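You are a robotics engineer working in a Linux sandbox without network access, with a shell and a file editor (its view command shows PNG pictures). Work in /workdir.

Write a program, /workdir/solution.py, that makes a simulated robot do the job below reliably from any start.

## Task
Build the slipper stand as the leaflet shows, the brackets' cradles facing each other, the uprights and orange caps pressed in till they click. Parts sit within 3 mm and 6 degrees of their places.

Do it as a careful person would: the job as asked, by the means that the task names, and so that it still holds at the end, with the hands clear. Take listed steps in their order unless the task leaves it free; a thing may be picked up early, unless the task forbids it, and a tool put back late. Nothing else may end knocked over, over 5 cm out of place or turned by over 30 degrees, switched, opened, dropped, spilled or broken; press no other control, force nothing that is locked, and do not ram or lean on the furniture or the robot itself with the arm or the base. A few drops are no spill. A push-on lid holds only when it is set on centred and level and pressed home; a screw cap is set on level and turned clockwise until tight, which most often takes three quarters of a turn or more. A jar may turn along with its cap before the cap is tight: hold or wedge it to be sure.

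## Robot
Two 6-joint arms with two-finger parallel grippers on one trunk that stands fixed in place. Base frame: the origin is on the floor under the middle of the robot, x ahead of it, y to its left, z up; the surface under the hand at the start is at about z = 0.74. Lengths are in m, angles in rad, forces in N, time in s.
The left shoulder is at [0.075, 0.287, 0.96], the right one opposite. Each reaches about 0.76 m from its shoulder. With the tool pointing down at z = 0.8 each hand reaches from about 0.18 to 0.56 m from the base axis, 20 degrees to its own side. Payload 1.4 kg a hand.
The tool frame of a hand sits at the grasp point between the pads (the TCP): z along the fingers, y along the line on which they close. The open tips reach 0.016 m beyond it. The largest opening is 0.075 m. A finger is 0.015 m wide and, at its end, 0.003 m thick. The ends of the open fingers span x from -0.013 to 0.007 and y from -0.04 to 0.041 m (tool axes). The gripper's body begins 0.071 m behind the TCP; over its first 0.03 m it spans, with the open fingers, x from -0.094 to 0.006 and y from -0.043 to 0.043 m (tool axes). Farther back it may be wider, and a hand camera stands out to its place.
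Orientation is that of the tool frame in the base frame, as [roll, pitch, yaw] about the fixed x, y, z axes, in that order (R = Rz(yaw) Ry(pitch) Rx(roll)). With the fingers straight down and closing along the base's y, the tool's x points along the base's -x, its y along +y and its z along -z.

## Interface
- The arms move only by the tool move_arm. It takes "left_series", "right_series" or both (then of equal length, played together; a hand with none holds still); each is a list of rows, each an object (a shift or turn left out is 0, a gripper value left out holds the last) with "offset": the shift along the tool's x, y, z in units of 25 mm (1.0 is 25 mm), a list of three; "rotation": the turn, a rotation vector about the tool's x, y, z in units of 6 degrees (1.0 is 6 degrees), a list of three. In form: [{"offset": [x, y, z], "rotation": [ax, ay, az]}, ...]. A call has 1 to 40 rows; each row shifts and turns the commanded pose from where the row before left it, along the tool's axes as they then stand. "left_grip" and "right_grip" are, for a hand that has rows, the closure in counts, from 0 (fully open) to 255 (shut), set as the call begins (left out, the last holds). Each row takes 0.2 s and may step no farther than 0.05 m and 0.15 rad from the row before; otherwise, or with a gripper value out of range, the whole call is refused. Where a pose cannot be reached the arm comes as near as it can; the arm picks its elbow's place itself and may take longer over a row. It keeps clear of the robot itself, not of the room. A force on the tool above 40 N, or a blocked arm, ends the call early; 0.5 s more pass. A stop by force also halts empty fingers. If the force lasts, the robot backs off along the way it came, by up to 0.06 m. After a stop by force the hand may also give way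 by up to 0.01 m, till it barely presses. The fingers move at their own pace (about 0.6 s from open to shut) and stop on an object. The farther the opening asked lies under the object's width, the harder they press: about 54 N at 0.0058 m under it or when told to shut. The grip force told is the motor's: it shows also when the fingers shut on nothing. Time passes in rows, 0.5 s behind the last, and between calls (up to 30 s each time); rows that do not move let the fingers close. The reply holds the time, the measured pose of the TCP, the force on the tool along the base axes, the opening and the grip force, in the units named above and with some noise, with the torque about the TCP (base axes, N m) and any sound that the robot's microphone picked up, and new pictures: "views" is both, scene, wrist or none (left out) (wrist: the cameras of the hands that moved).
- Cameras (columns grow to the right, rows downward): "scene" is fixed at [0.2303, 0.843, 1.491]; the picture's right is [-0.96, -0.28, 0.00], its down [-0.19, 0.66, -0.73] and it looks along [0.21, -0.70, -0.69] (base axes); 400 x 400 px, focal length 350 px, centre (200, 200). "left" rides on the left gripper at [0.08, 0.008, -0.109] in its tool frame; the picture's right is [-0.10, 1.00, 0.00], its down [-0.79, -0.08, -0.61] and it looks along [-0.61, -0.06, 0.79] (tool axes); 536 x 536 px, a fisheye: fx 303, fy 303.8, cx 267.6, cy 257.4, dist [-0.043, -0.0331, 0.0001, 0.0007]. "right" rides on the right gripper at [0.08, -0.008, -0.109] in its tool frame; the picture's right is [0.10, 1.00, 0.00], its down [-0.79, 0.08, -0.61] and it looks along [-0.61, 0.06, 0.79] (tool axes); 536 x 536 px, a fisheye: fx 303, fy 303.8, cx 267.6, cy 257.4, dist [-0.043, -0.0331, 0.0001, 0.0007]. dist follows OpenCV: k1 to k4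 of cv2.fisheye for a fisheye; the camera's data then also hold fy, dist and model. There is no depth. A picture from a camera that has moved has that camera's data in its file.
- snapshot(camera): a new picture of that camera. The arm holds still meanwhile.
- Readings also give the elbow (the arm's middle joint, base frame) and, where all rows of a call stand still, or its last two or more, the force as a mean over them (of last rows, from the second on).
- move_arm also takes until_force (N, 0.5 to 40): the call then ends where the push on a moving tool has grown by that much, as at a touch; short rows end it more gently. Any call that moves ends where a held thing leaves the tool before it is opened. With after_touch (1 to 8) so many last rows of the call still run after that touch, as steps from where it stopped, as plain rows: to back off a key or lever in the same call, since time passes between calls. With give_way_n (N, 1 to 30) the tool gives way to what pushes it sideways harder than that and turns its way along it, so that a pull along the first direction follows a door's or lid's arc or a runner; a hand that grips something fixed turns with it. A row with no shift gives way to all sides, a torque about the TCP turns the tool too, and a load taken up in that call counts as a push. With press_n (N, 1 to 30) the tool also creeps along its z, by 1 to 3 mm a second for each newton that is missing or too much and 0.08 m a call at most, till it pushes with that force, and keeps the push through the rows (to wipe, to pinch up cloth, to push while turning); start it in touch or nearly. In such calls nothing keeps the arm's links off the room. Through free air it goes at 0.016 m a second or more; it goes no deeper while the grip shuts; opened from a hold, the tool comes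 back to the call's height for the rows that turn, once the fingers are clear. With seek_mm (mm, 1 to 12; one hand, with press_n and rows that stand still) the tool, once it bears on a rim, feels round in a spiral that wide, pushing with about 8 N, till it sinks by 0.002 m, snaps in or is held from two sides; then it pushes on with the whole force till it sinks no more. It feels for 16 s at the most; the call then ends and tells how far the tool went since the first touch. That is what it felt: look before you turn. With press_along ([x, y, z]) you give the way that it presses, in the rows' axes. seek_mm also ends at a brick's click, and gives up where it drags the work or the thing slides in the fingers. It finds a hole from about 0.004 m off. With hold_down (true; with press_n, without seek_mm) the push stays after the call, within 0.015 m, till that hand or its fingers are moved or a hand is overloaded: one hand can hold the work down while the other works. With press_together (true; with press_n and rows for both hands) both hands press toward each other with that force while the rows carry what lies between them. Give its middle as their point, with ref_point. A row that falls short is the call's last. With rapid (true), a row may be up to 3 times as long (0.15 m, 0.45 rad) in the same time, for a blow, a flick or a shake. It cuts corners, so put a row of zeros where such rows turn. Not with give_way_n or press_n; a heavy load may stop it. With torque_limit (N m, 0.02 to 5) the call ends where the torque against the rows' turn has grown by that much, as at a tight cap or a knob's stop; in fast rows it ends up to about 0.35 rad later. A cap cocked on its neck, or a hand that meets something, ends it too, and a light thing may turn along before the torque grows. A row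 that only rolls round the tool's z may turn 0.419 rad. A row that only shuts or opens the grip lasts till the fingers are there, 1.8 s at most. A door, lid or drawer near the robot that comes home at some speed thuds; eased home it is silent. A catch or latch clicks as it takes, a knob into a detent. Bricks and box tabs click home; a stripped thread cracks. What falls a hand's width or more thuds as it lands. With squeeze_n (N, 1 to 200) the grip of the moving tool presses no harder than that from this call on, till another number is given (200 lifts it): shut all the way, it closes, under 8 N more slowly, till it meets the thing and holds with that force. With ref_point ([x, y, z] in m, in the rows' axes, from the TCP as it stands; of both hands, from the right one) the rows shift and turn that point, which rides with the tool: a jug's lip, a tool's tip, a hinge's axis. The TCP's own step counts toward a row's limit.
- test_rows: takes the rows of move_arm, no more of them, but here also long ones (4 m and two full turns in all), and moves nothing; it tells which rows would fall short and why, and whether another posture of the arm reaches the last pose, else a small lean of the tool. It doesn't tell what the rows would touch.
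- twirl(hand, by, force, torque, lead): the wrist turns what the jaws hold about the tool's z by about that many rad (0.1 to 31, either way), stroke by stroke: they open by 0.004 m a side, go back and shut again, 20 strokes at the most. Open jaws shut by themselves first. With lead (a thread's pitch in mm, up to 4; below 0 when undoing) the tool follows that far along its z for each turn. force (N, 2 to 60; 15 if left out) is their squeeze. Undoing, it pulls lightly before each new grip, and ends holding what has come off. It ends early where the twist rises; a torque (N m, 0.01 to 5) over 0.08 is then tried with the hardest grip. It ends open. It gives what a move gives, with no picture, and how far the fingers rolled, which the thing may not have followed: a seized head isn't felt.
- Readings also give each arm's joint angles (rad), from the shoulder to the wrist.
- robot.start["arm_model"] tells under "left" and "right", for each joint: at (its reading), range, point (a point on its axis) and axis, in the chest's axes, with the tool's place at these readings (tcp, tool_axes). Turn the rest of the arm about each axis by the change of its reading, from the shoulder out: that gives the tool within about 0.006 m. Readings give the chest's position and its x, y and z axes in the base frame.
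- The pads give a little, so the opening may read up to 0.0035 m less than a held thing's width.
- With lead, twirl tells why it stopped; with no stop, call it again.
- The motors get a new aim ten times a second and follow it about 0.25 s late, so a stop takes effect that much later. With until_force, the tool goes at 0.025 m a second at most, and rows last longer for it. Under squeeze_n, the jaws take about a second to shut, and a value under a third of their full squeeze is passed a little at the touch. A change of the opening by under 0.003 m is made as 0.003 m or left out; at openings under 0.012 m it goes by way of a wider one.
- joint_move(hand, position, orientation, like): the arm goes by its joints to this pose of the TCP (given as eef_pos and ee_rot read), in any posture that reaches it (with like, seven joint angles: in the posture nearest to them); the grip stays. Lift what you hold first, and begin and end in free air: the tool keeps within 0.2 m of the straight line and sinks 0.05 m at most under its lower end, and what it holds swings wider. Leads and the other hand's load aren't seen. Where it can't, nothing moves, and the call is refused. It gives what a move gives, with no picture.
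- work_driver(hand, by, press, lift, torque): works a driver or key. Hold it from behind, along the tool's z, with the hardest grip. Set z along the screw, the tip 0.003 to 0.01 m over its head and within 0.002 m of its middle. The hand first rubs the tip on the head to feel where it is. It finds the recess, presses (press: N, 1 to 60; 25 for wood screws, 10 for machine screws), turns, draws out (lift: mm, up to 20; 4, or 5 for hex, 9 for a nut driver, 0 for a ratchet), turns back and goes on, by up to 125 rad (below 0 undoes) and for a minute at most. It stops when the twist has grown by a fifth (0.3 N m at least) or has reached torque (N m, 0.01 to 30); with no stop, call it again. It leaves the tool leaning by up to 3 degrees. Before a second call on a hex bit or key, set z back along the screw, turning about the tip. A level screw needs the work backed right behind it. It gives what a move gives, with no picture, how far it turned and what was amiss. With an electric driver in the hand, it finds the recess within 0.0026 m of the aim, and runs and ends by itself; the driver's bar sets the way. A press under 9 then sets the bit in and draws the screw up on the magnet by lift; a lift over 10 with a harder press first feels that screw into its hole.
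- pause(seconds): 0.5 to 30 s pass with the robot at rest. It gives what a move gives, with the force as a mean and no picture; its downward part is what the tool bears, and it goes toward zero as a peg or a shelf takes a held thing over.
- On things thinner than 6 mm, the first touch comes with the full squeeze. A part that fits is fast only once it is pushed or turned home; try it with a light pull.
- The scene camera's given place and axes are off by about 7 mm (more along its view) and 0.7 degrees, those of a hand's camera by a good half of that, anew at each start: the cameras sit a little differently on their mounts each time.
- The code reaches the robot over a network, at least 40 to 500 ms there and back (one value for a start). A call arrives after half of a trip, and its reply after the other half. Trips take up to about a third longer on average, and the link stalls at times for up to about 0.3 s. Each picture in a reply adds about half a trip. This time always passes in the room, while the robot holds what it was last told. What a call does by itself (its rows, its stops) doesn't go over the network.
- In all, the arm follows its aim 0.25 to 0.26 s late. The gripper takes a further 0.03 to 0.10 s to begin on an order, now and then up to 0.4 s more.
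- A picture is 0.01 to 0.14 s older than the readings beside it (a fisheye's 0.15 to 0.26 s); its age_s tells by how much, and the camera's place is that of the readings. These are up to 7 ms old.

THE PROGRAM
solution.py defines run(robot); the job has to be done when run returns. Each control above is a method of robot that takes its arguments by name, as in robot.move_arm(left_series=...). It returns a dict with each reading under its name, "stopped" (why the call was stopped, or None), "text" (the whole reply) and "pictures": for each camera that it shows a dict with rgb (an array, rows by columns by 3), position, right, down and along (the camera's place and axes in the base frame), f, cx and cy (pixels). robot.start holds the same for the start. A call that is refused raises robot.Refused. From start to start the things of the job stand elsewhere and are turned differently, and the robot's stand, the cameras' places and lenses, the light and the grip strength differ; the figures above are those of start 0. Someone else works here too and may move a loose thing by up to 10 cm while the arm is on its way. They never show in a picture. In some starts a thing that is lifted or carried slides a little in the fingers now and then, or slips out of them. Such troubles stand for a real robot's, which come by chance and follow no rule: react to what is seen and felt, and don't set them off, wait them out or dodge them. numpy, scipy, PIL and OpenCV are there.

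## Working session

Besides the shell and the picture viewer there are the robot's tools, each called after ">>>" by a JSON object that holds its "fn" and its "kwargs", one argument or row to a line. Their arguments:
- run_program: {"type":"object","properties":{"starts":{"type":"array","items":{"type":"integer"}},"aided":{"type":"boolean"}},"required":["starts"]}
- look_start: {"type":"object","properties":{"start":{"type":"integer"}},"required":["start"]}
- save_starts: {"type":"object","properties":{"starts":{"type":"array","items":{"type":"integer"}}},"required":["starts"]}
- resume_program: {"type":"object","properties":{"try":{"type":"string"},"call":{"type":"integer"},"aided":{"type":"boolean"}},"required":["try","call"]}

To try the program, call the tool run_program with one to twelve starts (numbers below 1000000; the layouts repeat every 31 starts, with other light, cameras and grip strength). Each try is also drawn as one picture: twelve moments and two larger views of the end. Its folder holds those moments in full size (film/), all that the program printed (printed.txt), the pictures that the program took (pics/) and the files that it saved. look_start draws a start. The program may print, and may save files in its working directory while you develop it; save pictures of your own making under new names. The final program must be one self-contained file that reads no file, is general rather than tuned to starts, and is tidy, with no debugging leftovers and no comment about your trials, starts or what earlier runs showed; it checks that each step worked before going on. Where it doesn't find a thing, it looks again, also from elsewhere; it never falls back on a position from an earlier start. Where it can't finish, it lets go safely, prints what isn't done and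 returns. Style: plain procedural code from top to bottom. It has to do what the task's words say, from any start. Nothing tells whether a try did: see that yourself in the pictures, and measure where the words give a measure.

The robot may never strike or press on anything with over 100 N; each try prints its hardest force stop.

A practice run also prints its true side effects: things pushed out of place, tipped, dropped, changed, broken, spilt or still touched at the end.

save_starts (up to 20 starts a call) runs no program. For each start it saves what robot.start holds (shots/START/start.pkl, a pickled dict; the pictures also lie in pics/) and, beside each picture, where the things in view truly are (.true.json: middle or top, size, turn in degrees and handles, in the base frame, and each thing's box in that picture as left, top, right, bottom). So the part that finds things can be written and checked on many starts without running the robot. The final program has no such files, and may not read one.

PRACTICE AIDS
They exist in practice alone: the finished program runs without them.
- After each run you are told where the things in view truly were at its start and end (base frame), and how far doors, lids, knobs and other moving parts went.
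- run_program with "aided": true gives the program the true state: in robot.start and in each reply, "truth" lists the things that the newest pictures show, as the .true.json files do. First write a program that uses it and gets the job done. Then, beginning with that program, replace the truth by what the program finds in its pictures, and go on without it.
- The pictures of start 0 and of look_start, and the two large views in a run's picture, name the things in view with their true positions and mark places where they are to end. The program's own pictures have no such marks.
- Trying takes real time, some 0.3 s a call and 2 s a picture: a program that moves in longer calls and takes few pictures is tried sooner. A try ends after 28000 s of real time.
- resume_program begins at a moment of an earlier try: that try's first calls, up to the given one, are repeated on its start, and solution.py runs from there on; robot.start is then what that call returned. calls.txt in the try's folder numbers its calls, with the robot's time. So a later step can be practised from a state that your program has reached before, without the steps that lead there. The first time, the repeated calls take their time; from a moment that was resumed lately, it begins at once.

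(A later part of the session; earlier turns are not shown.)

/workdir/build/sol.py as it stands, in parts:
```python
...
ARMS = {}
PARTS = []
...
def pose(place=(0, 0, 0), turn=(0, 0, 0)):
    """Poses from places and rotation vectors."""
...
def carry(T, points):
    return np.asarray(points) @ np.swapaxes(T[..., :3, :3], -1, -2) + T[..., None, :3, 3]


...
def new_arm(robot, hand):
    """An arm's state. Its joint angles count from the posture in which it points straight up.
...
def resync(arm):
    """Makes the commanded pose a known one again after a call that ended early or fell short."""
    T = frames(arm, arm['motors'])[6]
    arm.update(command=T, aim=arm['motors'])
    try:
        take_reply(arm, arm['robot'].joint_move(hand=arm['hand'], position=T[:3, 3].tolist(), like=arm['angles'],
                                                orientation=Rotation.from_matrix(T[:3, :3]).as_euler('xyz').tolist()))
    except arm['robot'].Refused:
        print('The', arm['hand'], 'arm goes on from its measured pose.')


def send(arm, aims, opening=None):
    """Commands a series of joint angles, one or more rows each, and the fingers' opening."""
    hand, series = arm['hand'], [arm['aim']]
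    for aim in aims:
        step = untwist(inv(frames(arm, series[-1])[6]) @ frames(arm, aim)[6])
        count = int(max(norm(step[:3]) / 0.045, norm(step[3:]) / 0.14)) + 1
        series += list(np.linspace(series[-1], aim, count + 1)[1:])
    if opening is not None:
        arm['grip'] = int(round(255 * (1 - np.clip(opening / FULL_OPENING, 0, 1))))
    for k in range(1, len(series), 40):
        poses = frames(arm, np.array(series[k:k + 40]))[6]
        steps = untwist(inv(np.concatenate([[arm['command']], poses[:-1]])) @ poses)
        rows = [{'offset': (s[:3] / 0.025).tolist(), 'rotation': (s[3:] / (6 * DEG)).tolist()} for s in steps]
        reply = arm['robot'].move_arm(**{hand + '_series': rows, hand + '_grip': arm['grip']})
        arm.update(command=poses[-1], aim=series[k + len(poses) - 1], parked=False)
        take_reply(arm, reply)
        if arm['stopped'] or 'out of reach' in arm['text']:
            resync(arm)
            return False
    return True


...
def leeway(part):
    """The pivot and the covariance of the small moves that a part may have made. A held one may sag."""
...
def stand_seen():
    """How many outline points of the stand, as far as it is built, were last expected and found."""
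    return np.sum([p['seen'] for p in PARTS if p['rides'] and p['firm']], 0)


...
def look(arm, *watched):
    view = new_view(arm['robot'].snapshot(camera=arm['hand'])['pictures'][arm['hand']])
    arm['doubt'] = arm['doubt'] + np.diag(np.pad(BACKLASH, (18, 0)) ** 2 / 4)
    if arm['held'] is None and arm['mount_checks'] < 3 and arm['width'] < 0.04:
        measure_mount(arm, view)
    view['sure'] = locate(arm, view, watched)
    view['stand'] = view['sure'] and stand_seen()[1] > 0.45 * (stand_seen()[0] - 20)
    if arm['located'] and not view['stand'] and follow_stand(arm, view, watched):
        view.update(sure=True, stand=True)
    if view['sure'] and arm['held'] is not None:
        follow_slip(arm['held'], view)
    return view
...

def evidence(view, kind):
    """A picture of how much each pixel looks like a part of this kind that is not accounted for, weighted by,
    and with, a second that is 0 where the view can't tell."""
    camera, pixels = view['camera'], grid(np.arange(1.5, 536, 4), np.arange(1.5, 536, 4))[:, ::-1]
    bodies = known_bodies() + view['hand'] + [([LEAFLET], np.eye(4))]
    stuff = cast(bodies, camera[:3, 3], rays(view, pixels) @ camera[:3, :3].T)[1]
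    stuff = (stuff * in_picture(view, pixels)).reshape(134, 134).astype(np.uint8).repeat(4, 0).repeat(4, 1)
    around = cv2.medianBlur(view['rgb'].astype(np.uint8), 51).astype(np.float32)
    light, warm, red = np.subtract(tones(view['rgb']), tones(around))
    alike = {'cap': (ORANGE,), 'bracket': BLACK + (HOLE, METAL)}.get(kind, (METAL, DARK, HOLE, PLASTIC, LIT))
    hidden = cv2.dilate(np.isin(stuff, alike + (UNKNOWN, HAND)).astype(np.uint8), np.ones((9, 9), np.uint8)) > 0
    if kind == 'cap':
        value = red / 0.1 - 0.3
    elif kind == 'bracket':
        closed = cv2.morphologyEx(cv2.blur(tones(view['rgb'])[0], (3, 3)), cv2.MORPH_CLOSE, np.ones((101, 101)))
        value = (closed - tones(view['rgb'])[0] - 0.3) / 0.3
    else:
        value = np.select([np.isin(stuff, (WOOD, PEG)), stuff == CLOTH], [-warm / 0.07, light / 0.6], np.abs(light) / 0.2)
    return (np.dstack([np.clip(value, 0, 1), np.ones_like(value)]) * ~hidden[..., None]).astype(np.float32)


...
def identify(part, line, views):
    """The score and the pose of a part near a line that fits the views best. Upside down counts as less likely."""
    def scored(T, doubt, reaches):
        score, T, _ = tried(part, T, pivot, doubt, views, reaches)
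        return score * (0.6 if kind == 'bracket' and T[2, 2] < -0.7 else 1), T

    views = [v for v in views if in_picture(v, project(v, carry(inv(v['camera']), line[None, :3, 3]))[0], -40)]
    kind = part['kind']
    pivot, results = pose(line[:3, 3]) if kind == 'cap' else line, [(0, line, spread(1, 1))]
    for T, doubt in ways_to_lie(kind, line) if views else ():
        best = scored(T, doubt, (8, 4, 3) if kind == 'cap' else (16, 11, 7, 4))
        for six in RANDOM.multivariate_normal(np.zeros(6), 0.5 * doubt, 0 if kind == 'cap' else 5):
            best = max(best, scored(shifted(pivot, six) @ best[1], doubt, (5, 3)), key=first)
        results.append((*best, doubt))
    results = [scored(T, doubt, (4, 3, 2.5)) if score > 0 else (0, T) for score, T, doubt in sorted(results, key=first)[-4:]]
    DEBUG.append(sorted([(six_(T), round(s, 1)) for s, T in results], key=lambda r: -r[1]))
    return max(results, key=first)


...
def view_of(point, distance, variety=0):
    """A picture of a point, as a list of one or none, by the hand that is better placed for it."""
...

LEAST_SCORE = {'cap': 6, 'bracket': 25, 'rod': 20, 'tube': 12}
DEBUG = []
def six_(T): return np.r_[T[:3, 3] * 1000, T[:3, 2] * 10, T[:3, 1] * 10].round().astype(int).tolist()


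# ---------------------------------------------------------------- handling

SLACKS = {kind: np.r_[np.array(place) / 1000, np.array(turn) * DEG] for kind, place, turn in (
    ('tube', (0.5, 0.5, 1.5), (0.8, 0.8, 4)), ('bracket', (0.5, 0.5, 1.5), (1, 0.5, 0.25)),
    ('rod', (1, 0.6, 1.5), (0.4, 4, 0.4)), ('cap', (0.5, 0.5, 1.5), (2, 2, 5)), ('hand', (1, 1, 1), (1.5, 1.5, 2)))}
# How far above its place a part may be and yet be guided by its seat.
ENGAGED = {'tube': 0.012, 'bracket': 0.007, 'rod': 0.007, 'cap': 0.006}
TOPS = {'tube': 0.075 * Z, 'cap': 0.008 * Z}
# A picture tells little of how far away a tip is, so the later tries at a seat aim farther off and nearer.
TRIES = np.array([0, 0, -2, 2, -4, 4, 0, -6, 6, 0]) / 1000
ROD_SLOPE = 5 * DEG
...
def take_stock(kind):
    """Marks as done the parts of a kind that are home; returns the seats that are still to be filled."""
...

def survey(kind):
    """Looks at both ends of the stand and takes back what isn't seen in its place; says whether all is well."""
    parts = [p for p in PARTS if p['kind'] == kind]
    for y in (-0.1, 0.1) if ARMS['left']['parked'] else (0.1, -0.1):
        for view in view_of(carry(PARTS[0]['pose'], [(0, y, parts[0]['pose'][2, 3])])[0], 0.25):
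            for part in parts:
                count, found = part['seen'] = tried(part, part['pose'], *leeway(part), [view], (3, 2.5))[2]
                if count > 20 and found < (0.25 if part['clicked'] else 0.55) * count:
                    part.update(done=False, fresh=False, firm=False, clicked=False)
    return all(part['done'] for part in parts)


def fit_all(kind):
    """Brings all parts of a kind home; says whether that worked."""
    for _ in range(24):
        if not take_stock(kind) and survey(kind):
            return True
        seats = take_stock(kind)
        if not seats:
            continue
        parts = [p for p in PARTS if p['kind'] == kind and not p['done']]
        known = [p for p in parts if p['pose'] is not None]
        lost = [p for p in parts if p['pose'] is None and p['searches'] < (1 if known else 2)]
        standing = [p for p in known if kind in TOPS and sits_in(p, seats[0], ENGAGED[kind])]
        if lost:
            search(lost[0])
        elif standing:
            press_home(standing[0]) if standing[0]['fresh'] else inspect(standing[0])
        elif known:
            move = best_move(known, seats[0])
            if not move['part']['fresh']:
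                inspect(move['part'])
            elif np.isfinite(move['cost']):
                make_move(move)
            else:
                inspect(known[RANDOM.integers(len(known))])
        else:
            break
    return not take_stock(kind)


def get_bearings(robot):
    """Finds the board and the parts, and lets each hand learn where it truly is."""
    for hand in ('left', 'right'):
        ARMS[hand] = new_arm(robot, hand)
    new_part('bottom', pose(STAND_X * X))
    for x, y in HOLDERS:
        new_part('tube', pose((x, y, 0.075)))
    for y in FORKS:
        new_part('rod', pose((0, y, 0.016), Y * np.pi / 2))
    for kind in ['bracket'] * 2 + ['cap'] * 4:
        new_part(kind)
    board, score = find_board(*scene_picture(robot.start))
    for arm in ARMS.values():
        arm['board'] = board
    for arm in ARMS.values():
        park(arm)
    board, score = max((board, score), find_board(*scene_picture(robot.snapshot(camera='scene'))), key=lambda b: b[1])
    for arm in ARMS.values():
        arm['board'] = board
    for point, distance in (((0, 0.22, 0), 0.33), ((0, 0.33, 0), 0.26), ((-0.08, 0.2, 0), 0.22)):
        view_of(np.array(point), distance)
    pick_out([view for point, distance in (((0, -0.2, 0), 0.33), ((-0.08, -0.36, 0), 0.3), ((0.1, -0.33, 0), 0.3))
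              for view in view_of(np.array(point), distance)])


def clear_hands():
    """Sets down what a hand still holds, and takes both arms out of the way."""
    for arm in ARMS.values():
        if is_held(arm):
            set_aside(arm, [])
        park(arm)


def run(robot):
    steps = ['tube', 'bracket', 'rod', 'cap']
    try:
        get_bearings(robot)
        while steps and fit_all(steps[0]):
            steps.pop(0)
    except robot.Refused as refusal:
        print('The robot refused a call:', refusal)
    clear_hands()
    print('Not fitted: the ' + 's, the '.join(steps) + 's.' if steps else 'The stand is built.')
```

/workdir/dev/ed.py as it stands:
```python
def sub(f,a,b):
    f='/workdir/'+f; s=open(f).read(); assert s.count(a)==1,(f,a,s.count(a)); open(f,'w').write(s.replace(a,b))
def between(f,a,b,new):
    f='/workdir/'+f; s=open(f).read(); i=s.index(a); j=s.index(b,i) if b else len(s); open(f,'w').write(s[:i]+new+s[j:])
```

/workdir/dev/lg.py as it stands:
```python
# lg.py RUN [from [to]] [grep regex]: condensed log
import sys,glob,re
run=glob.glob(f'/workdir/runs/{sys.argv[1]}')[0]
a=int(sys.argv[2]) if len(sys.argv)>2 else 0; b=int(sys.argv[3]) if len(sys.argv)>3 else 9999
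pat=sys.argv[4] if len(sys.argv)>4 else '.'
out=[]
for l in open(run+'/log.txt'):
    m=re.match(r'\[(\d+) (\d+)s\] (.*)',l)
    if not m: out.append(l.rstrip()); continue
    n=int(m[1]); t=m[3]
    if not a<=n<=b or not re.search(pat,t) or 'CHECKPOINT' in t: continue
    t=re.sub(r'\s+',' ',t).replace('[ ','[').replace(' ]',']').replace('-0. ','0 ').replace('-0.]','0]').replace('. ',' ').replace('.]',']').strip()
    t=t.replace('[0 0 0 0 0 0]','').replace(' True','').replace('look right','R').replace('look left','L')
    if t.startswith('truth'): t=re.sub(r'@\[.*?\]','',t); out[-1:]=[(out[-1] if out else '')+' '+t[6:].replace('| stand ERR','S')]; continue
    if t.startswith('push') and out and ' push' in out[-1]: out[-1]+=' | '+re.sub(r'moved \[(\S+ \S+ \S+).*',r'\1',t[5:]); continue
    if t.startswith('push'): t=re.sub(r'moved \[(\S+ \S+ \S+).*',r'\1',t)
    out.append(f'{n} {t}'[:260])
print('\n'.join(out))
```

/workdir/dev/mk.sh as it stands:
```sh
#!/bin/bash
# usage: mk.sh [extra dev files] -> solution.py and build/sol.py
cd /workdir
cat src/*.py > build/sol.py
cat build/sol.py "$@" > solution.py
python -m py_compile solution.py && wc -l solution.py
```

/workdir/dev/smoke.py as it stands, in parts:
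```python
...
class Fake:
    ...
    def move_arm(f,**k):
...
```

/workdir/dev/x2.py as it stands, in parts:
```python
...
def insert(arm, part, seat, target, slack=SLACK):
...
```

```bash
cd /workdir && python - <<'E'
import sys; sys.path.insert(0,'dev')
from ed import *
f='src/7_search.py'
sub(f,"    DEBUG.append(sorted([(six_(T), round(s, 1)) for s, T in results], key=lambda r: -r[1]))\n","")
between(f,"\n\nLEAST_SCORE = {",None,"")
sub(f,'''def evidence(view, kind):''','''LEAST_SCORE = {'cap': 6, 'bracket': 25, 'rod': 20, 'tube': 12}


def evidence(view, kind):''')
f='src/5_look.py'
sub(f,"stand_seen()[1] > 0.45 * (stand_seen()[0] - 20)","stand_seen()[1] > 0.5 * (stand_seen()[0] - 20)")
f='src/4_arm.py'
sub(f,'''    except arm['robot'].Refused:
        print('The', arm['hand'], 'arm goes on from its measured pose.')
''','''    except arm['robot'].Refused:
        arm['parked'] = False
''')
sub(f,'''        reply = arm['robot'].move_arm(**{hand + '_series': rows, hand + '_grip': arm['grip']})
''','''        try:
            reply = arm['robot'].move_arm(**{hand + '_series': rows, hand + '_grip': arm['grip']})
        except arm['robot'].Refused:
            return False
''')
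f='src/8_handle.py'
between(f,'def survey','def fit_all','''def survey(kind):
    """Looks at both ends of the stand and takes back what isn't seen in its place; says whether all parts of the
    kind are. The rods only lie in their cradles, so they are checked again with the caps."""
    parts = [p for p in PARTS if p['kind'] == kind]
    for y in (-0.1, 0.1) if ARMS['left']['parked'] else (0.1, -0.1):
        for view in view_of(carry(PARTS[0]['pose'], [(0, y, parts[0]['pose'][2, 3])])[0], 0.25):
            for part in parts + [p for p in PARTS if (kind, p['kind']) == ('cap', 'rod') and p['done']]:
                count, found = tried(part, part['pose'], *leeway(part), [view], (3, 2.5))[2]
                if count > 20 and found < (0.25 if part['clicked'] else 0.55) * count:
                    part.update(done=False, fresh=False, firm=False, clicked=False)
    return all(part['done'] for part in parts)


''')
sub(f,'''    for hand in ('left', 'right'):
        ARMS[hand] = new_arm(robot, hand)
''','''    for hand in ('left', 'right'):
        ARMS[hand] = new_arm(robot, hand)
    PARTS.clear()
''')
between(f,'def run(robot)',None,'''def unfinished():
    return [kind for kind in ('tube', 'bracket', 'rod', 'cap') if take_stock(kind)]


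def run(robot):
    get_bearings(robot)
    for _ in range(7):
        if not unfinished() or not fit_all(unfinished()[0]):
            break
    clear_hands()
    for kind in unfinished():
        print(f'Not done: {len(take_stock(kind))} of the {kind}s are not in their places.')
    if not unfinished():
        print('The stand is built.')
''')
open('dev/ident.py','w').write('''

DEBUG = []
def six_(T): return np.r_[T[:3, 3] * 1000, T[:3, 2] * 10, T[:3, 1] * 10].round().astype(int).tolist()
_identify0, _tried0, _seen0 = identify, tried, []
def tried(part, T, pivot, doubt, views, reaches):
    r = _tried0(part, T, pivot, doubt, views, reaches)
    if reaches == (4, 3, 2.5): _seen0.append((six_(r[1]), round(float(r[0]), 1)))
    return r
def identify(part, line, views):
    _seen0.clear(); r = _identify0(part, line, views)
    DEBUG.append(sorted(_seen0, key=lambda r: -r[1]) or [(six_(line), 0)])
    return r
''')
open('dev/mk.sh','w').write('''#!/bin/bash
# usage: mk.sh [extra dev files] -> solution.py and build/sol.py; with no extras solution.py is the final program
cd /workdir
cat src/*.py dev/ident.py > build/sol.py
if [ $# = 0 ]; then cat src/*.py > solution.py; else cat build/sol.py "$@" > solution.py; fi
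python -m py_compile solution.py && wc -l solution.py
''')
E
tail -c 300 src/7_search.py; dev/mk.sh dev/dbg.py dev/log.py dev/y1.py; (python dev/smoke.py 4 & python dev/smoke.py 14; wait)
```

```text
== 'cap' else 0.22, 1.5)]
    if views:
        part['pose'] = None
        score, found = identify(part, line, views)
        part.update(pose=found if score > LEAST_SCORE[kind] else T, fresh=True, firm=False)
        if score < LEAST_SCORE[kind]:
            lose(part)
            pick_out(views)
1889 solution.py
The stand is built.
4 robot 967s cpu 53 done 14 plans 23
The stand is built.
14 robot 1015s cpu 75 done 14 plans 25
```

>>> {"fn": "run_program", "kwargs": {
  "starts": [15,14,30,9,18,22,28,29],
  "aided": true
}}

```text
start 15: the program ran to its end; ended at 829 s after 370 calls; force stops 0; side effects: none; picture: runs/018_start15/film.png
truly, at the start (base frame, m): side bracket middle [0.475, -0.466, 0.752], turned -87.0 degrees; side bracket middle [0.405, -0.264, 0.772], turned 90.0 degrees; shelf rod middle [0.37, 0.231, 0.768], turned 0.0 degrees; shelf rod middle [0.37, 0.286, 0.768], turned 0.0 degrees; shelf rod middle [0.37, 0.341, 0.768], turned 0.0 degrees; shelf rod middle [0.37, 0.396, 0.768], turned 0.0 degrees; upright tube middle [0.405, -0.335, 0.827], turned -90.0 degrees; upright tube middle [0.405, -0.395, 0.827], turned -90.0 degrees; upright tube middle [0.485, -0.335, 0.827], turned -90.0 degrees; upright tube middle [0.485, -0.395, 0.827], turned -90.0 degrees; corner cap middle [0.321, -0.36, 0.764], turned 79.0 degrees; corner cap middle [0.245, -0.275, 0.768], turned -90.0 degrees; corner cap middle [0.256, -0.362, 0.764], turned -79.0 degrees; corner cap middle [0.332, -0.407, 0.764], turned 106.0 degrees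; slipper stand bottom middle [0.4, 0.01, 0.775], turned -90.0 degrees; slipper stand board middle [0.37, 0.01, 0.755], turned -90.0 degrees
truly, at the end (base frame, m): side bracket middle [0.366, -0.264, 0.772], turned 66.0 degrees; side bracket middle [0.399, -0.141, 0.928], turned 90.0 degrees; shelf rod middle [0.37, 0.231, 0.768], turned 0.0 degrees; shelf rod middle [0.37, 0.286, 0.768], turned 0.0 degrees; shelf rod middle [0.37, 0.341, 0.768], turned 0.0 degrees; shelf rod middle [0.37, 0.396, 0.768], turned 0.0 degrees; upright tube middle [0.495, 0.158, 0.853], turned -24.0 degrees; upright tube middle [0.493, -0.142, 0.853], turned 103.0 degrees; upright tube middle [0.305, 0.159, 0.853], turned -23.0 degrees; upright tube middle [0.303, -0.141, 0.853], turned -99.0 degrees; corner cap middle [0.321, -0.36, 0.764], turned 79.0 degrees; corner cap middle [0.245, -0.275, 0.768], turned -90.0 degrees; corner cap middle [0.256, -0.362, 0.764], turned -79.0 degrees; corner cap middle [0.332, -0.407, 0.764], turned 106.0 degrees; blue football shirt middle [0.566, 0.55, 0.782], its own corners (two of the hem, then the upper outer ends) [[0.502, 0.557, 0.746], [0.581, 0.574, 0.745], [0.594, 0.476, 0.77], [0.511, 0.601, 0.745]], the middle of its top edge [0.659, 0.49, 0.746], 15% lying open; small laundry basket middle [0.565, 0.545, 0.782], turned -90.0 degrees
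Not done: 1 of the brackets are not in their places.
Not done: 4 of the rods are not in their places.
Not done: 4 of the caps are not in their places.

start 14: the program ran to its end; ended at 2170 s after 826 calls; force stops 0; side effects: none; picture: runs/018_start14/film.png
truly, at the start (base frame, m): side bracket middle [0.555, -0.206, 0.772], turned -90.0 degrees; side bracket middle [0.631, -0.268, 0.77], turned 104.0 degrees; shelf rod middle [0.52, 0.231, 0.768], turned 0.0 degrees; shelf rod middle [0.52, 0.286, 0.768], turned 0.0 degrees; shelf rod middle [0.52, 0.341, 0.768], turned 0.0 degrees; shelf rod middle [0.52, 0.396, 0.768], turned 0.0 degrees; upright tube middle [0.555, -0.335, 0.827], turned -90.0 degrees; upright tube middle [0.555, -0.395, 0.827], turned -90.0 degrees; upright tube middle [0.635, -0.335, 0.827], turned -90.0 degrees; upright tube middle [0.635, -0.395, 0.827], turned -90.0 degrees; corner cap middle [0.458, -0.375, 0.764], turned 164.0 degrees; corner cap middle [0.457, -0.32, 0.764], turned 29.0 degrees; corner cap middle [0.405, -0.362, 0.764], turned -11.0 degrees; corner cap middle [0.453, -0.506, 0.751], turned -82.0 degrees
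truly, at the end (base frame, m): side bracket middle [0.539, 0.172, 0.928], turned -89.0 degrees; side bracket middle [0.542, -0.128, 0.928], turned 91.0 degrees; shelf rod middle [0.478, 0.022, 0.929], turned -89.0 degrees; shelf rod middle [0.634, 0.001, 0.846], turned -104.0 degrees; shelf rod middle [0.562, 0.021, 0.929], turned -89.0 degrees; shelf rod middle [0.52, 0.022, 0.929], turned -89.0 degrees; upright tube middle [0.633, 0.173, 0.853], turned -17.0 degrees; upright tube middle [0.443, 0.171, 0.853], turned -31.0 degrees; upright tube middle [0.637, -0.127, 0.853], turned -64.0 degrees; upright tube middle [0.447, -0.129, 0.853], turned -48.0 degrees; corner cap middle [0.634, 0.174, 0.95], turned -116.0 degrees; corner cap middle [0.637, -0.127, 0.95], turned 40.0 degrees; corner cap middle [0.444, 0.171, 0.95], turned -109.0 degrees; slipper stand bottom middle [0.54, 0.022, 0.775], turned -89.0 degrees; slipper stand board middle [0.52, 0.01, 0.755], turned -90.0 degrees; slipper stand leaflet middle [0.813, 0.108, 0.873], turned -89.0 degrees
too long at rod

start 30: the program ran to its end; ended at 1666 s after 746 calls; force stops 0; side effects: none; picture: runs/018_start30/film.png
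truly, at the start (base frame, m): side bracket middle [0.505, -0.255, 0.772], turned -90.0 degrees; side bracket middle [0.581, -0.313, 0.77], turned 85.0 degrees; shelf rod middle [0.47, 0.181, 0.768], turned 0.0 degrees; shelf rod middle [0.47, 0.236, 0.768], turned 0.0 degrees; shelf rod middle [0.47, 0.291, 0.768], turned 0.0 degrees; shelf rod middle [0.47, 0.346, 0.768], turned 0.0 degrees; upright tube middle [0.505, -0.385, 0.827], turned -90.0 degrees; upright tube middle [0.505, -0.445, 0.827], turned -90.0 degrees; upright tube middle [0.585, -0.385, 0.827], turned -90.0 degrees; upright tube middle [0.585, -0.445, 0.827], turned -90.0 degrees; corner cap middle [0.358, -0.422, 0.764], turned 47.0 degrees; corner cap middle [0.345, -0.325, 0.768], turned -90.0 degrees; corner cap middle [0.417, -0.335, 0.764], turned 60.0 degrees; corner cap middle [0.44, -0.387, 0.764], turned -112.0 degrees; slipper stand bottom middle [0.5, -0.04, 0.775], turned -90.0 degrees; slipper stand board middle [0.47, -0.04, 0.755], turned -90.0 degrees
truly, at the end (base frame, m): side bracket middle [0.5, 0.109, 0.928], turned -90.0 degrees; side bracket middle [0.499, -0.19, 0.928], turned 90.0 degrees; shelf rod middle [0.436, -0.039, 0.929], turned -90.0 degrees; shelf rod middle [0.521, -0.04, 0.929], turned -90.0 degrees; shelf rod middle [0.562, -0.04, 0.929], turned -90.0 degrees; shelf rod middle [0.479, -0.04, 0.929], turned -90.0 degrees; upright tube middle [0.595, 0.109, 0.853], turned -35.0 degrees; upright tube middle [0.405, 0.11, 0.853], turned -28.0 degrees; upright tube middle [0.594, -0.191, 0.853], turned -68.0 degrees; upright tube middle [0.404, -0.19, 0.853], turned -64.0 degrees; corner cap middle [0.358, -0.422, 0.764], turned 47.0 degrees; corner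 cap middle [0.595, 0.109, 0.95], turned -55.0 degrees; corner cap middle [0.594, -0.191, 0.95], turned 78.0 degrees; corner cap middle [0.405, 0.11, 0.95], turned -53.0 degrees
Not done: 1 of the caps are not in their places.

start 9: the program ran to its end; ended at 1475 s after 878 calls; force stops 2, the hardest at 52 N; side effects: none; picture: runs/018_start9/film.png
truly, at the start (base frame, m): side bracket middle [0.405, -0.106, 0.772], turned -90.0 degrees; side bracket middle [0.405, -0.164, 0.772], turned 90.0 degrees; shelf rod middle [0.37, 0.331, 0.768], turned 0.0 degrees; shelf rod middle [0.37, 0.386, 0.768], turned 0.0 degrees; shelf rod middle [0.37, 0.441, 0.768], turned 0.0 degrees; shelf rod middle [0.37, 0.496, 0.768], turned 0.0 degrees; upright tube middle [0.405, -0.235, 0.827], turned -90.0 degrees; upright tube middle [0.405, -0.295, 0.827], turned -90.0 degrees; upright tube middle [0.485, -0.235, 0.827], turned -90.0 degrees; upright tube middle [0.485, -0.295, 0.827], turned -90.0 degrees; corner cap middle [0.32, -0.22, 0.764], turned 146.0 degrees; corner cap middle [0.339, -0.321, 0.764], turned 102.0 degrees; corner cap middle [0.446, -0.202, 0.764], turned 92.0 degrees; corner cap middle [0.232, -0.143, 0.764], turned 21.0 degrees; slipper stand bottom middle [0.4, 0.11, 0.775], turned -90.0 degrees; slipper stand board middle [0.37, 0.11, 0.755], turned -90.0 degrees
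truly, at the end (base frame, m): side bracket middle [0.402, 0.26, 0.928], turned -90.0 degrees; side bracket middle [0.399, -0.038, 0.928], turned 89.0 degrees; shelf rod middle [0.338, 0.112, 0.929], turned -91.0 degrees; shelf rod middle [0.464, 0.111, 0.929], turned -91.0 degrees; shelf rod middle [0.422, 0.111, 0.929], turned -91.0 degrees; shelf rod middle [0.38, 0.111, 0.929], turned -91.0 degrees; upright tube middle [0.497, 0.26, 0.853], turned -36.0 degrees; upright tube middle [0.494, -0.04, 0.853], turned -89.0 degrees; upright tube middle [0.307, 0.262, 0.853], turned -11.0 degrees; upright tube middle [0.304, -0.038, 0.853], turned 79.0 degrees; corner cap middle [0.497, 0.26, 0.95], turned -160.0 degrees; corner cap middle [0.494, -0.04, 0.95], turned 75.0 degrees; corner cap middle [0.307, 0.262, 0.95], turned 144.0 degrees; corner cap middle [0.304, -0.038, 0.95], turned -140.0 degrees; slipper stand bottom middle [0.4, 0.111, 0.775], turned -90.0 degrees
The stand is built.

start 18: the program ran to its end; ended at 1406 s after 740 calls; force stops 0; side effects: none; picture: runs/018_start18/film.png
truly, at the start (base frame, m): side bracket middle [0.555, -0.206, 0.772], turned -90.0 degrees; side bracket middle [0.555, -0.264, 0.772], turned 90.0 degrees; shelf rod middle [0.52, 0.231, 0.768], turned 0.0 degrees; shelf rod middle [0.52, 0.286, 0.768], turned 0.0 degrees; shelf rod middle [0.52, 0.341, 0.768], turned 0.0 degrees; shelf rod middle [0.52, 0.396, 0.768], turned 0.0 degrees; upright tube middle [0.555, -0.335, 0.827], turned -90.0 degrees; upright tube middle [0.555, -0.395, 0.827], turned -90.0 degrees; upright tube middle [0.635, -0.335, 0.827], turned -90.0 degrees; upright tube middle [0.635, -0.395, 0.827], turned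 -90.0 degrees; corner cap middle [0.395, -0.215, 0.768], turned -90.0 degrees; corner cap middle [0.377, -0.302, 0.764], turned 149.0 degrees; corner cap middle [0.479, -0.334, 0.764], turned -103.0 degrees; corner cap middle [0.488, -0.417, 0.764], turned 158.0 degrees
truly, at the end (base frame, m): side bracket middle [0.55, 0.159, 0.928], turned -90.0 degrees; side bracket middle [0.552, -0.141, 0.928], turned 90.0 degrees; shelf rod middle [0.488, 0.009, 0.929], turned -90.0 degrees; shelf rod middle [0.614, 0.009, 0.929], turned -90.0 degrees; shelf rod middle [0.572, 0.008, 0.929], turned -90.0 degrees; shelf rod middle [0.53, 0.009, 0.929], turned -90.0 degrees; upright tube middle [0.645, 0.16, 0.853], turned -20.0 degrees; upright tube middle [0.647, -0.14, 0.853], turned -56.0 degrees; upright tube middle [0.456, -0.141, 0.853], turned -60.0 degrees; corner cap middle [0.645, 0.16, 0.95], turned -50.0 degrees; corner cap middle [0.457, -0.142, 0.95], turned -88.0 degrees; corner cap middle [0.647, -0.141, 0.95], turned -82.0 degrees; corner cap middle [0.455, 0.159, 0.95], turned -138.0 degrees
The stand is built.

start 22: the program ran to its end; ended at 1574 s after 748 calls; force stops 0; side effects: none; picture: runs/018_start22/film.png
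truly, at the start (base frame, m): side bracket middle [0.555, -0.206, 0.772], turned -90.0 degrees; side bracket middle [0.555, -0.264, 0.772], turned 90.0 degrees; shelf rod middle [0.52, 0.231, 0.768], turned 0.0 degrees; shelf rod middle [0.52, 0.286, 0.768], turned 0.0 degrees; shelf rod middle [0.52, 0.341, 0.768], turned 0.0 degrees; shelf rod middle [0.52, 0.396, 0.768], turned 0.0 degrees; upright tube middle [0.555, -0.335, 0.827], turned -90.0 degrees; upright tube middle [0.555, -0.395, 0.827], turned -90.0 degrees; upright tube middle [0.635, -0.335, 0.827], turned -90.0 degrees; upright tube middle [0.635, -0.395, 0.827], turned -90.0 degrees; corner cap middle [0.419, -0.235, 0.764], turned 115.0 degrees; corner cap middle [0.469, -0.399, 0.764], turned 102.0 degrees; corner cap middle [0.475, -0.332, 0.764], turned -5.0 degrees; corner cap middle [0.373, -0.384, 0.764], turned -124.0 degrees
truly, at the end (base frame, m): side bracket middle [0.55, 0.159, 0.928], turned -89.0 degrees; side bracket middle [0.553, -0.139, 0.928], turned 91.0 degrees; shelf rod middle [0.53, 0.01, 0.929], turned -89.0 degrees; shelf rod middle [0.615, 0.011, 0.929], turned -89.0 degrees; shelf rod middle [0.572, 0.01, 0.929], turned -89.0 degrees; shelf rod middle [0.489, 0.008, 0.929], turned -89.0 degrees; upright tube middle [0.645, 0.161, 0.853], turned 2.0 degrees; upright tube middle [0.455, 0.159, 0.853], turned -28.0 degrees; upright tube middle [0.648, -0.139, 0.853], turned -64.0 degrees; upright tube middle [0.458, -0.141, 0.853], turned -55.0 degrees; corner cap middle [0.645, 0.161, 0.95], turned 161.0 degrees; corner cap middle [0.455, 0.159, 0.95], turned 163.0 degrees; corner cap middle [0.648, -0.139, 0.95], turned 27.0 degrees; corner cap middle [0.458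, -0.141, 0.95], turned 55.0 degrees
The stand is built.

start 28: the program ran to its end; ended at 1026 s after 601 calls; force stops 0; side effects: none; picture: runs/018_start28/film.png
truly, at the start (base frame, m): side bracket middle [0.555, -0.206, 0.772], turned -90.0 degrees; side bracket middle [0.555, -0.264, 0.772], turned 90.0 degrees; shelf rod middle [0.52, 0.231, 0.768], turned 0.0 degrees; shelf rod middle [0.52, 0.286, 0.768], turned 0.0 degrees; shelf rod middle [0.52, 0.341, 0.768], turned 0.0 degrees; shelf rod middle [0.52, 0.396, 0.768], turned 0.0 degrees; upright tube middle [0.555, -0.335, 0.827], turned -90.0 degrees; upright tube middle [0.555, -0.395, 0.827], turned -90.0 degrees; upright tube middle [0.635, -0.335, 0.827], turned -90.0 degrees; upright tube middle [0.635, -0.395, 0.827], turned -90.0 degrees; corner cap middle [0.395, -0.215, 0.768], turned -90.0 degrees; corner cap middle [0.467, -0.418, 0.764], turned 23.0 degrees; corner cap middle [0.52, -0.421, 0.764], turned 84.0 degrees; corner cap middle [0.509, -0.307, 0.764], turned -29.0 degrees
truly, at the end (base frame, m): side bracket middle [0.551, 0.16, 0.928], turned -91.0 degrees; side bracket middle [0.548, -0.139, 0.928], turned 89.0 degrees; shelf rod middle [0.486, 0.012, 0.929], turned -91.0 degrees; shelf rod middle [0.57, 0.011, 0.929], turned -90.0 degrees; shelf rod middle [0.612, 0.011, 0.929], turned -90.0 degrees; shelf rod middle [0.529, 0.012, 0.929], turned -90.0 degrees; upright tube middle [0.646, 0.159, 0.853], turned -19.0 degrees; upright tube middle [0.456, 0.161, 0.853], turned -30.0 degrees; upright tube middle [0.643, -0.141, 0.853], turned -70.0 degrees; upright tube middle [0.453, -0.139, 0.853], turned -55.0 degrees; corner cap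 middle [0.646, 0.159, 0.95], turned -63.0 degrees; corner cap middle [0.456, 0.162, 0.95], turned 79.0 degrees; corner cap middle [0.453, -0.139, 0.95], turned 90.0 degrees; corner cap middle [0.643, -0.141, 0.95], turned -10.0 degrees
The stand is built.

start 29: the program ran to its end; ended at 1585 s after 711 calls; force stops 0; side effects: none; picture: runs/018_start29/film.png
truly, at the start (base frame, m): side bracket middle [0.455, -0.056, 0.772], turned -90.0 degrees; side bracket middle [0.455, -0.114, 0.772], turned 90.0 degrees; shelf rod middle [0.42, 0.381, 0.768], turned 0.0 degrees; shelf rod middle [0.42, 0.436, 0.768], turned 0.0 degrees; shelf rod middle [0.42, 0.491, 0.768], turned 0.0 degrees; shelf rod middle [0.42, 0.546, 0.768], turned 0.0 degrees; upright tube middle [0.455, -0.185, 0.827], turned -90.0 degrees; upright tube middle [0.455, -0.245, 0.827], turned -90.0 degrees; upright tube middle [0.535, -0.185, 0.827], turned -90.0 degrees; upright tube middle [0.535, -0.245, 0.827], turned -90.0 degrees; corner cap middle [0.353, -0.178, 0.764], turned -24.0 degrees; corner cap middle [0.295, -0.125, 0.768], turned -90.0 degrees; corner cap middle [0.383, -0.233, 0.764], turned 141.0 degrees; corner cap middle [0.487, -0.244, 0.764], turned 179.0 degrees; stiff brush middle [0.171, -0.798, 0.802], turned 79.0 degrees; slipper stand bottom middle [0.45, 0.16, 0.775], turned -90.0 degrees
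truly, at the end (base frame, m): side bracket middle [0.447, 0.31, 0.928], turned -90.0 degrees; side bracket middle [0.448, 0.011, 0.928], turned 90.0 degrees; shelf rod middle [0.385, 0.161, 0.929], turned -90.0 degrees; shelf rod middle [0.511, 0.162, 0.929], turned -90.0 degrees; shelf rod middle [0.469, 0.162, 0.929], turned -90.0 degrees; shelf rod middle [0.427, 0.161, 0.929], turned -90.0 degrees; upright tube middle [0.352, 0.31, 0.853], turned -52.0 degrees; upright tube middle [0.353, 0.01, 0.853], turned -50.0 degrees; upright tube middle [0.543, 0.011, 0.853], turned -73.0 degrees; corner cap middle [0.322, -0.111, 0.764], turned 29.0 degrees; corner cap middle [0.352, 0.31, 0.95], turned -170.0 degrees; corner cap middle [0.543, 0.011, 0.95], turned -145.0 degrees; slipper stand bottom middle [0.448, 0.16, 0.775], turned -90.0 degrees; slipper stand board middle [0.42, 0.16, 0.755], turned -90.0 degrees
Not done: 1 of the caps are not in their places.
```

```bash
cd /workdir && cp -r src src_v6 && python dev/lg.py 018_start15 180 400 'PLAN|MOVED|LOST|PICK|PUT|INSPECT|SEARCH|SURVEY|TEXT|RESYNC' | cut -c1-250
```

```text
188 TEXT move_arm heard: snap
189 PUT
193 MOVED tube5 clicked fresh
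198 SURVEY tube tube2 0/0 tube3 27/32 tube4 0/0 tube5 33/35 tube2 20/30 tube3 0/0 tube4 34/36 tube5 0/0
198 PLAN bracket10 right cost 12.3 grasp [1 -2 19 -179 0 16] to [28 -151 156 0 0 180] final cpu 0
203 INSPECT bracket10 [([35, -275, 1, 0, 0, 10, 0, -10, 0], 161.1)] ERR[-0.2 -0.7 0.8]@[35 -274 20] y90.0 t0
203 PLAN bracket10 right cost 12.3 grasp [1 -2 19 -179 0 16] to [28 -152 156 0 0 180] final cpu 0
215 PICK w 0.0213
237 PUT
241 MOVED bracket10 fresh
241 PLAN bracket11 right cost 45.6 grasp [-95 10 46 91 91 -52] to [-6 -279 0 0 0 154] cpu 4
245 LOST bracket11
245 PICK_OUT 2 cpu 7 bracket11 None;
245 INSPECT bracket11 [([30, 148, 175, 0, 0, 10, 0, 10, 0], 0)]
250 PICK_OUT 2 cpu 2 bracket11 [144, -499, 2, 0, -10, 0, 0, 0, 10];
250 SEARCH
250 PLAN bracket11 right cost 56.3 grasp [-26 8 18 -11 122 -122] to [12 -250 13 90 -6 -6] cpu 4
255 INSPECT bracket11 [([145, -534, 5, 0, 10, 0, 0, 0, 10], 66.5), ([144, -499, 4, 0, -10, 0, 0, 0, 10], 63.9)] ERR[0.1 5.4 3.6]@[144 -519 0] y-88.0 t90
255 PLAN bracket11 right cost 37.7 grasp [-95 7 48 104 -104 38] to [-52 -199 0 0 0 159] cpu 4
257 PICK False w 0.0382
257 MOVED bracket11
257 PLAN bracket11 right cost 42.2 grasp [-95 7 48 104 -104 38] to [-52 -199 0 0 0 159] cpu 4
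262 INSPECT bracket11 [([150, -535, 15, 0, 10, 0, 0, 0, 10], 43.3), ([125, -501, 14, 0, -10, 0, 0, 0, 10], 39.9)] ERR[4.7 4.4 14.3]@[144 -519 0] y-88.0 t90
262 PLAN bracket11 right cost 45.2 grasp [-95 8 47 98 98 -45] to [-52 -199 0 0 0 159] cpu 4
264 PICK False w 0.0382
264 MOVED bracket11
264 PLAN bracket11 right cost 47.7 grasp [-95 8 47 98 98 -45] to [-52 -199 0 0 0 159] cpu 4
268 INSPECT bracket11 [([145, -535, 4, 0, 10, 0, 0, 0, 10], 66.7), ([144, -500, 4, 0, -10, 0, 0, 0, 10], 6.9)] ERR[0.1 4.1 3.6]@[144 -519 0] y-88.0 t90
268 PLAN bracket11 right cost 48.6 grasp [-95 7 48 104 -104 38] to [-52 -199 0 0 0 159] cpu 4
283 PICK False w 0.0379
283 MOVED bracket11
283 PLAN bracket11 right cost 47.2 grasp [-95 7 48 104 -104 38] to [-52 -199 0 0 0 159] cpu 4
287 INSPECT bracket11 [([146, -535, 10, 0, 10, -2, 0, 2, 10], 36.5), ([145, -500, 7, 0, -10, 0, 0, 0, 10], 19.1)] ERR[1.3 3.7 5.8]@[144 -519 0] y-88.0 t90
287 PLAN bracket11 right cost 67.3 grasp [-95 10 46 91 91 -52] to [-6 -279 0 0 0 154] cpu 4
305 PICK w 0.0211
316 PUT
320 MOVED bracket11
320 PLAN bracket11 right cost 18.8 grasp [-52 -2 19 177 0 31] to [28 147 156 0 0 0] final cpu 0
324 INSPECT bracket11 [([-4, -275, 40, 0, 0, -10, -4, -9, 0], 91.6), ([1, -272, 40, -1, -1, -10, 4, 9, -1], 71.1)] ERR[0.2 -0.3 -0.3]@[-4 -274 20] y66.0 t180
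324 PLAN bracket11 left cost inf grasp [-46 -2 16 0 -120 0] to [-4 -275 40 176 -37 0] cpu 3
328 INSPECT bracket11 [([-8, -274, 51, 0, 0, -10, -4, -9, 0], 128.8), ([-2, -273, 52, 0, 0, -10, 4, 9, 0], 122.3)] ERR[-3.4 -0.2 10.5]@[-4 -274 20] y66.0 t180
328 PLAN bracket11 left cost inf grasp [-46 -2 16 0 -120 0] to [-8 -274 51 174 -36 1] cpu 3
332 INSPECT bracket11 [([-1, -273, 47, 0, 0, -10, 4, 9, 0], 105.9), ([-3, -276, 47, 0, 0, -10, -4, -9, 0], 86.1)] ERR[2.7 0.2 6.9]@[-4 -274 20] y66.0 t180
332 PLAN bracket11 left cost inf grasp [-46 -2 16 0 -120 0] to [-1 -273 47 37 175 0] cpu 3
336 INSPECT bracket11 [([-5, -274, 46, 0, 0, -10, -4, -9, 0], 86.6), ([-7, -270, 48, 0, 0, -10, 4, 9, 0], 84.7)] ERR[-1.4 0 6.2]@[-4 -274 20] y66.0 t180
336 PLAN bracket11 left cost inf grasp [-46 -2 16 0 -120 0] to [-5 -274 46 176 -37 -1] cpu 4
340 INSPECT bracket11 [([-2, -273, 48, 0, 0, -10, 4, 9, 0], 110.0), ([-4, -276, 43, 0, 0, -10, -4, -9, 0], 106.0), ([8, -262, 34, -4, -9, 0, 0, 0, 10], 27.7)] ERR[2.2 1.3 7.9]@[-4 -274 20] y66.0 t180
340 PLAN bracket11 left cost inf grasp [-46 -2 16 0 -120 0] to [-2 -273 48 37 176 2] cpu 3
344 INSPECT bracket11 [([-4, -275, 41, 0, 0, -10, -4, -9, 0], 102.4), ([-4, -271, 42, 0, 0, -10, 4, 9, 0], 48.2)] ERR[-0.1 -0.9 0.6]@[-4 -274 20] y66.0 t180
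344 PLAN bracket11 left cost inf grasp [-46 -2 16 0 -120 0] to [-4 -275 41 175 -37 0] cpu 3
348 INSPECT bracket11 [([-4, -275, 43, 0, 0, -10, -4, -9, 0], 85.7), ([-5, -271, 44, 0, 0, -10, 4, 9, 0], 55.1)] ERR[0.7 -1 3]@[-4 -274 20] y66.0 t180
348 PLAN bracket11 left cost inf grasp [-46 -2 16 0 -120 0] to [-4 -275 43 176 -37 0] cpu 3
352 INSPECT bracket11 [([-4, -276, 44, 0, -1, -10, -4, -9, 1], 60.6), ([0, -273, 44, 0, -1, -10, 4, 9, -1], 53.1)] ERR[-0.6 -3.3 3.8]@[-4 -274 20] y66.0 t180
352 PLAN bracket11 left cost inf grasp [-46 -2 16 0 -120 0] to [-4 -276 44 169 -35 -2] cpu 3
356 INSPECT bracket11 [([-7, -269, 40, 0, 0, -10, 4, 9, 0], 95.7), ([-4, -275, 42, 0, 0, -10, -4, -9, 0], 88.9), ([5, -261, 27, -4, -9, 0, 0, 0, 10], -2.7)] ERR[-3.5 3.9 0.1]@[-4 -274 20] y66.0 t180
356 PLAN bracket11 left cost inf grasp [-46 -2 16 0 -120 0] to [-7 -269 40 37 175 -2] cpu 3
360 INSPECT bracket11 [([-4, -275, 41, 0, 1, -10, -4, -9, 0], 110.2), ([-4, -271, 42, 0, 0, -10, 4, 9, 0], 91.8), ([-3, -272, 3, 0, -1, 10, -4, -9, -1], -13.9)] ERR[0.5 0.2 0.8]@[-4 -274 20] y66.0 t180
360 PLAN bracket11 left cost inf grasp [-46 -2 16 0 -120 0] to [-4 -275 41 -173 36 0] cpu 3
364 INSPECT bracket11 [([-4, -275, 41, 0, 0, -10, -4, -9, 0], 95.5), ([-1, -271, 41, -1, -1, -10, 4, 9, -1], 46.4)] ERR[0.1 -0.3 1.2]@[-4 -274 20] y66.0 t180
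364 PLAN bracket11 left cost inf grasp [-46 -2 16 0 -120 0] to [-4 -275 41 -176 37 0] cpu 3
368 INSPECT bracket11 [([-4, -275, 40, 0, 0, -10, -4, -9, 0], 159.0), ([-4, -271, 40, 0, 0, -10, 4, 9, 0], 125.1)] ERR[0.2 -0.3 -0.6]@[-4 -274 20] y66.0 t180
```

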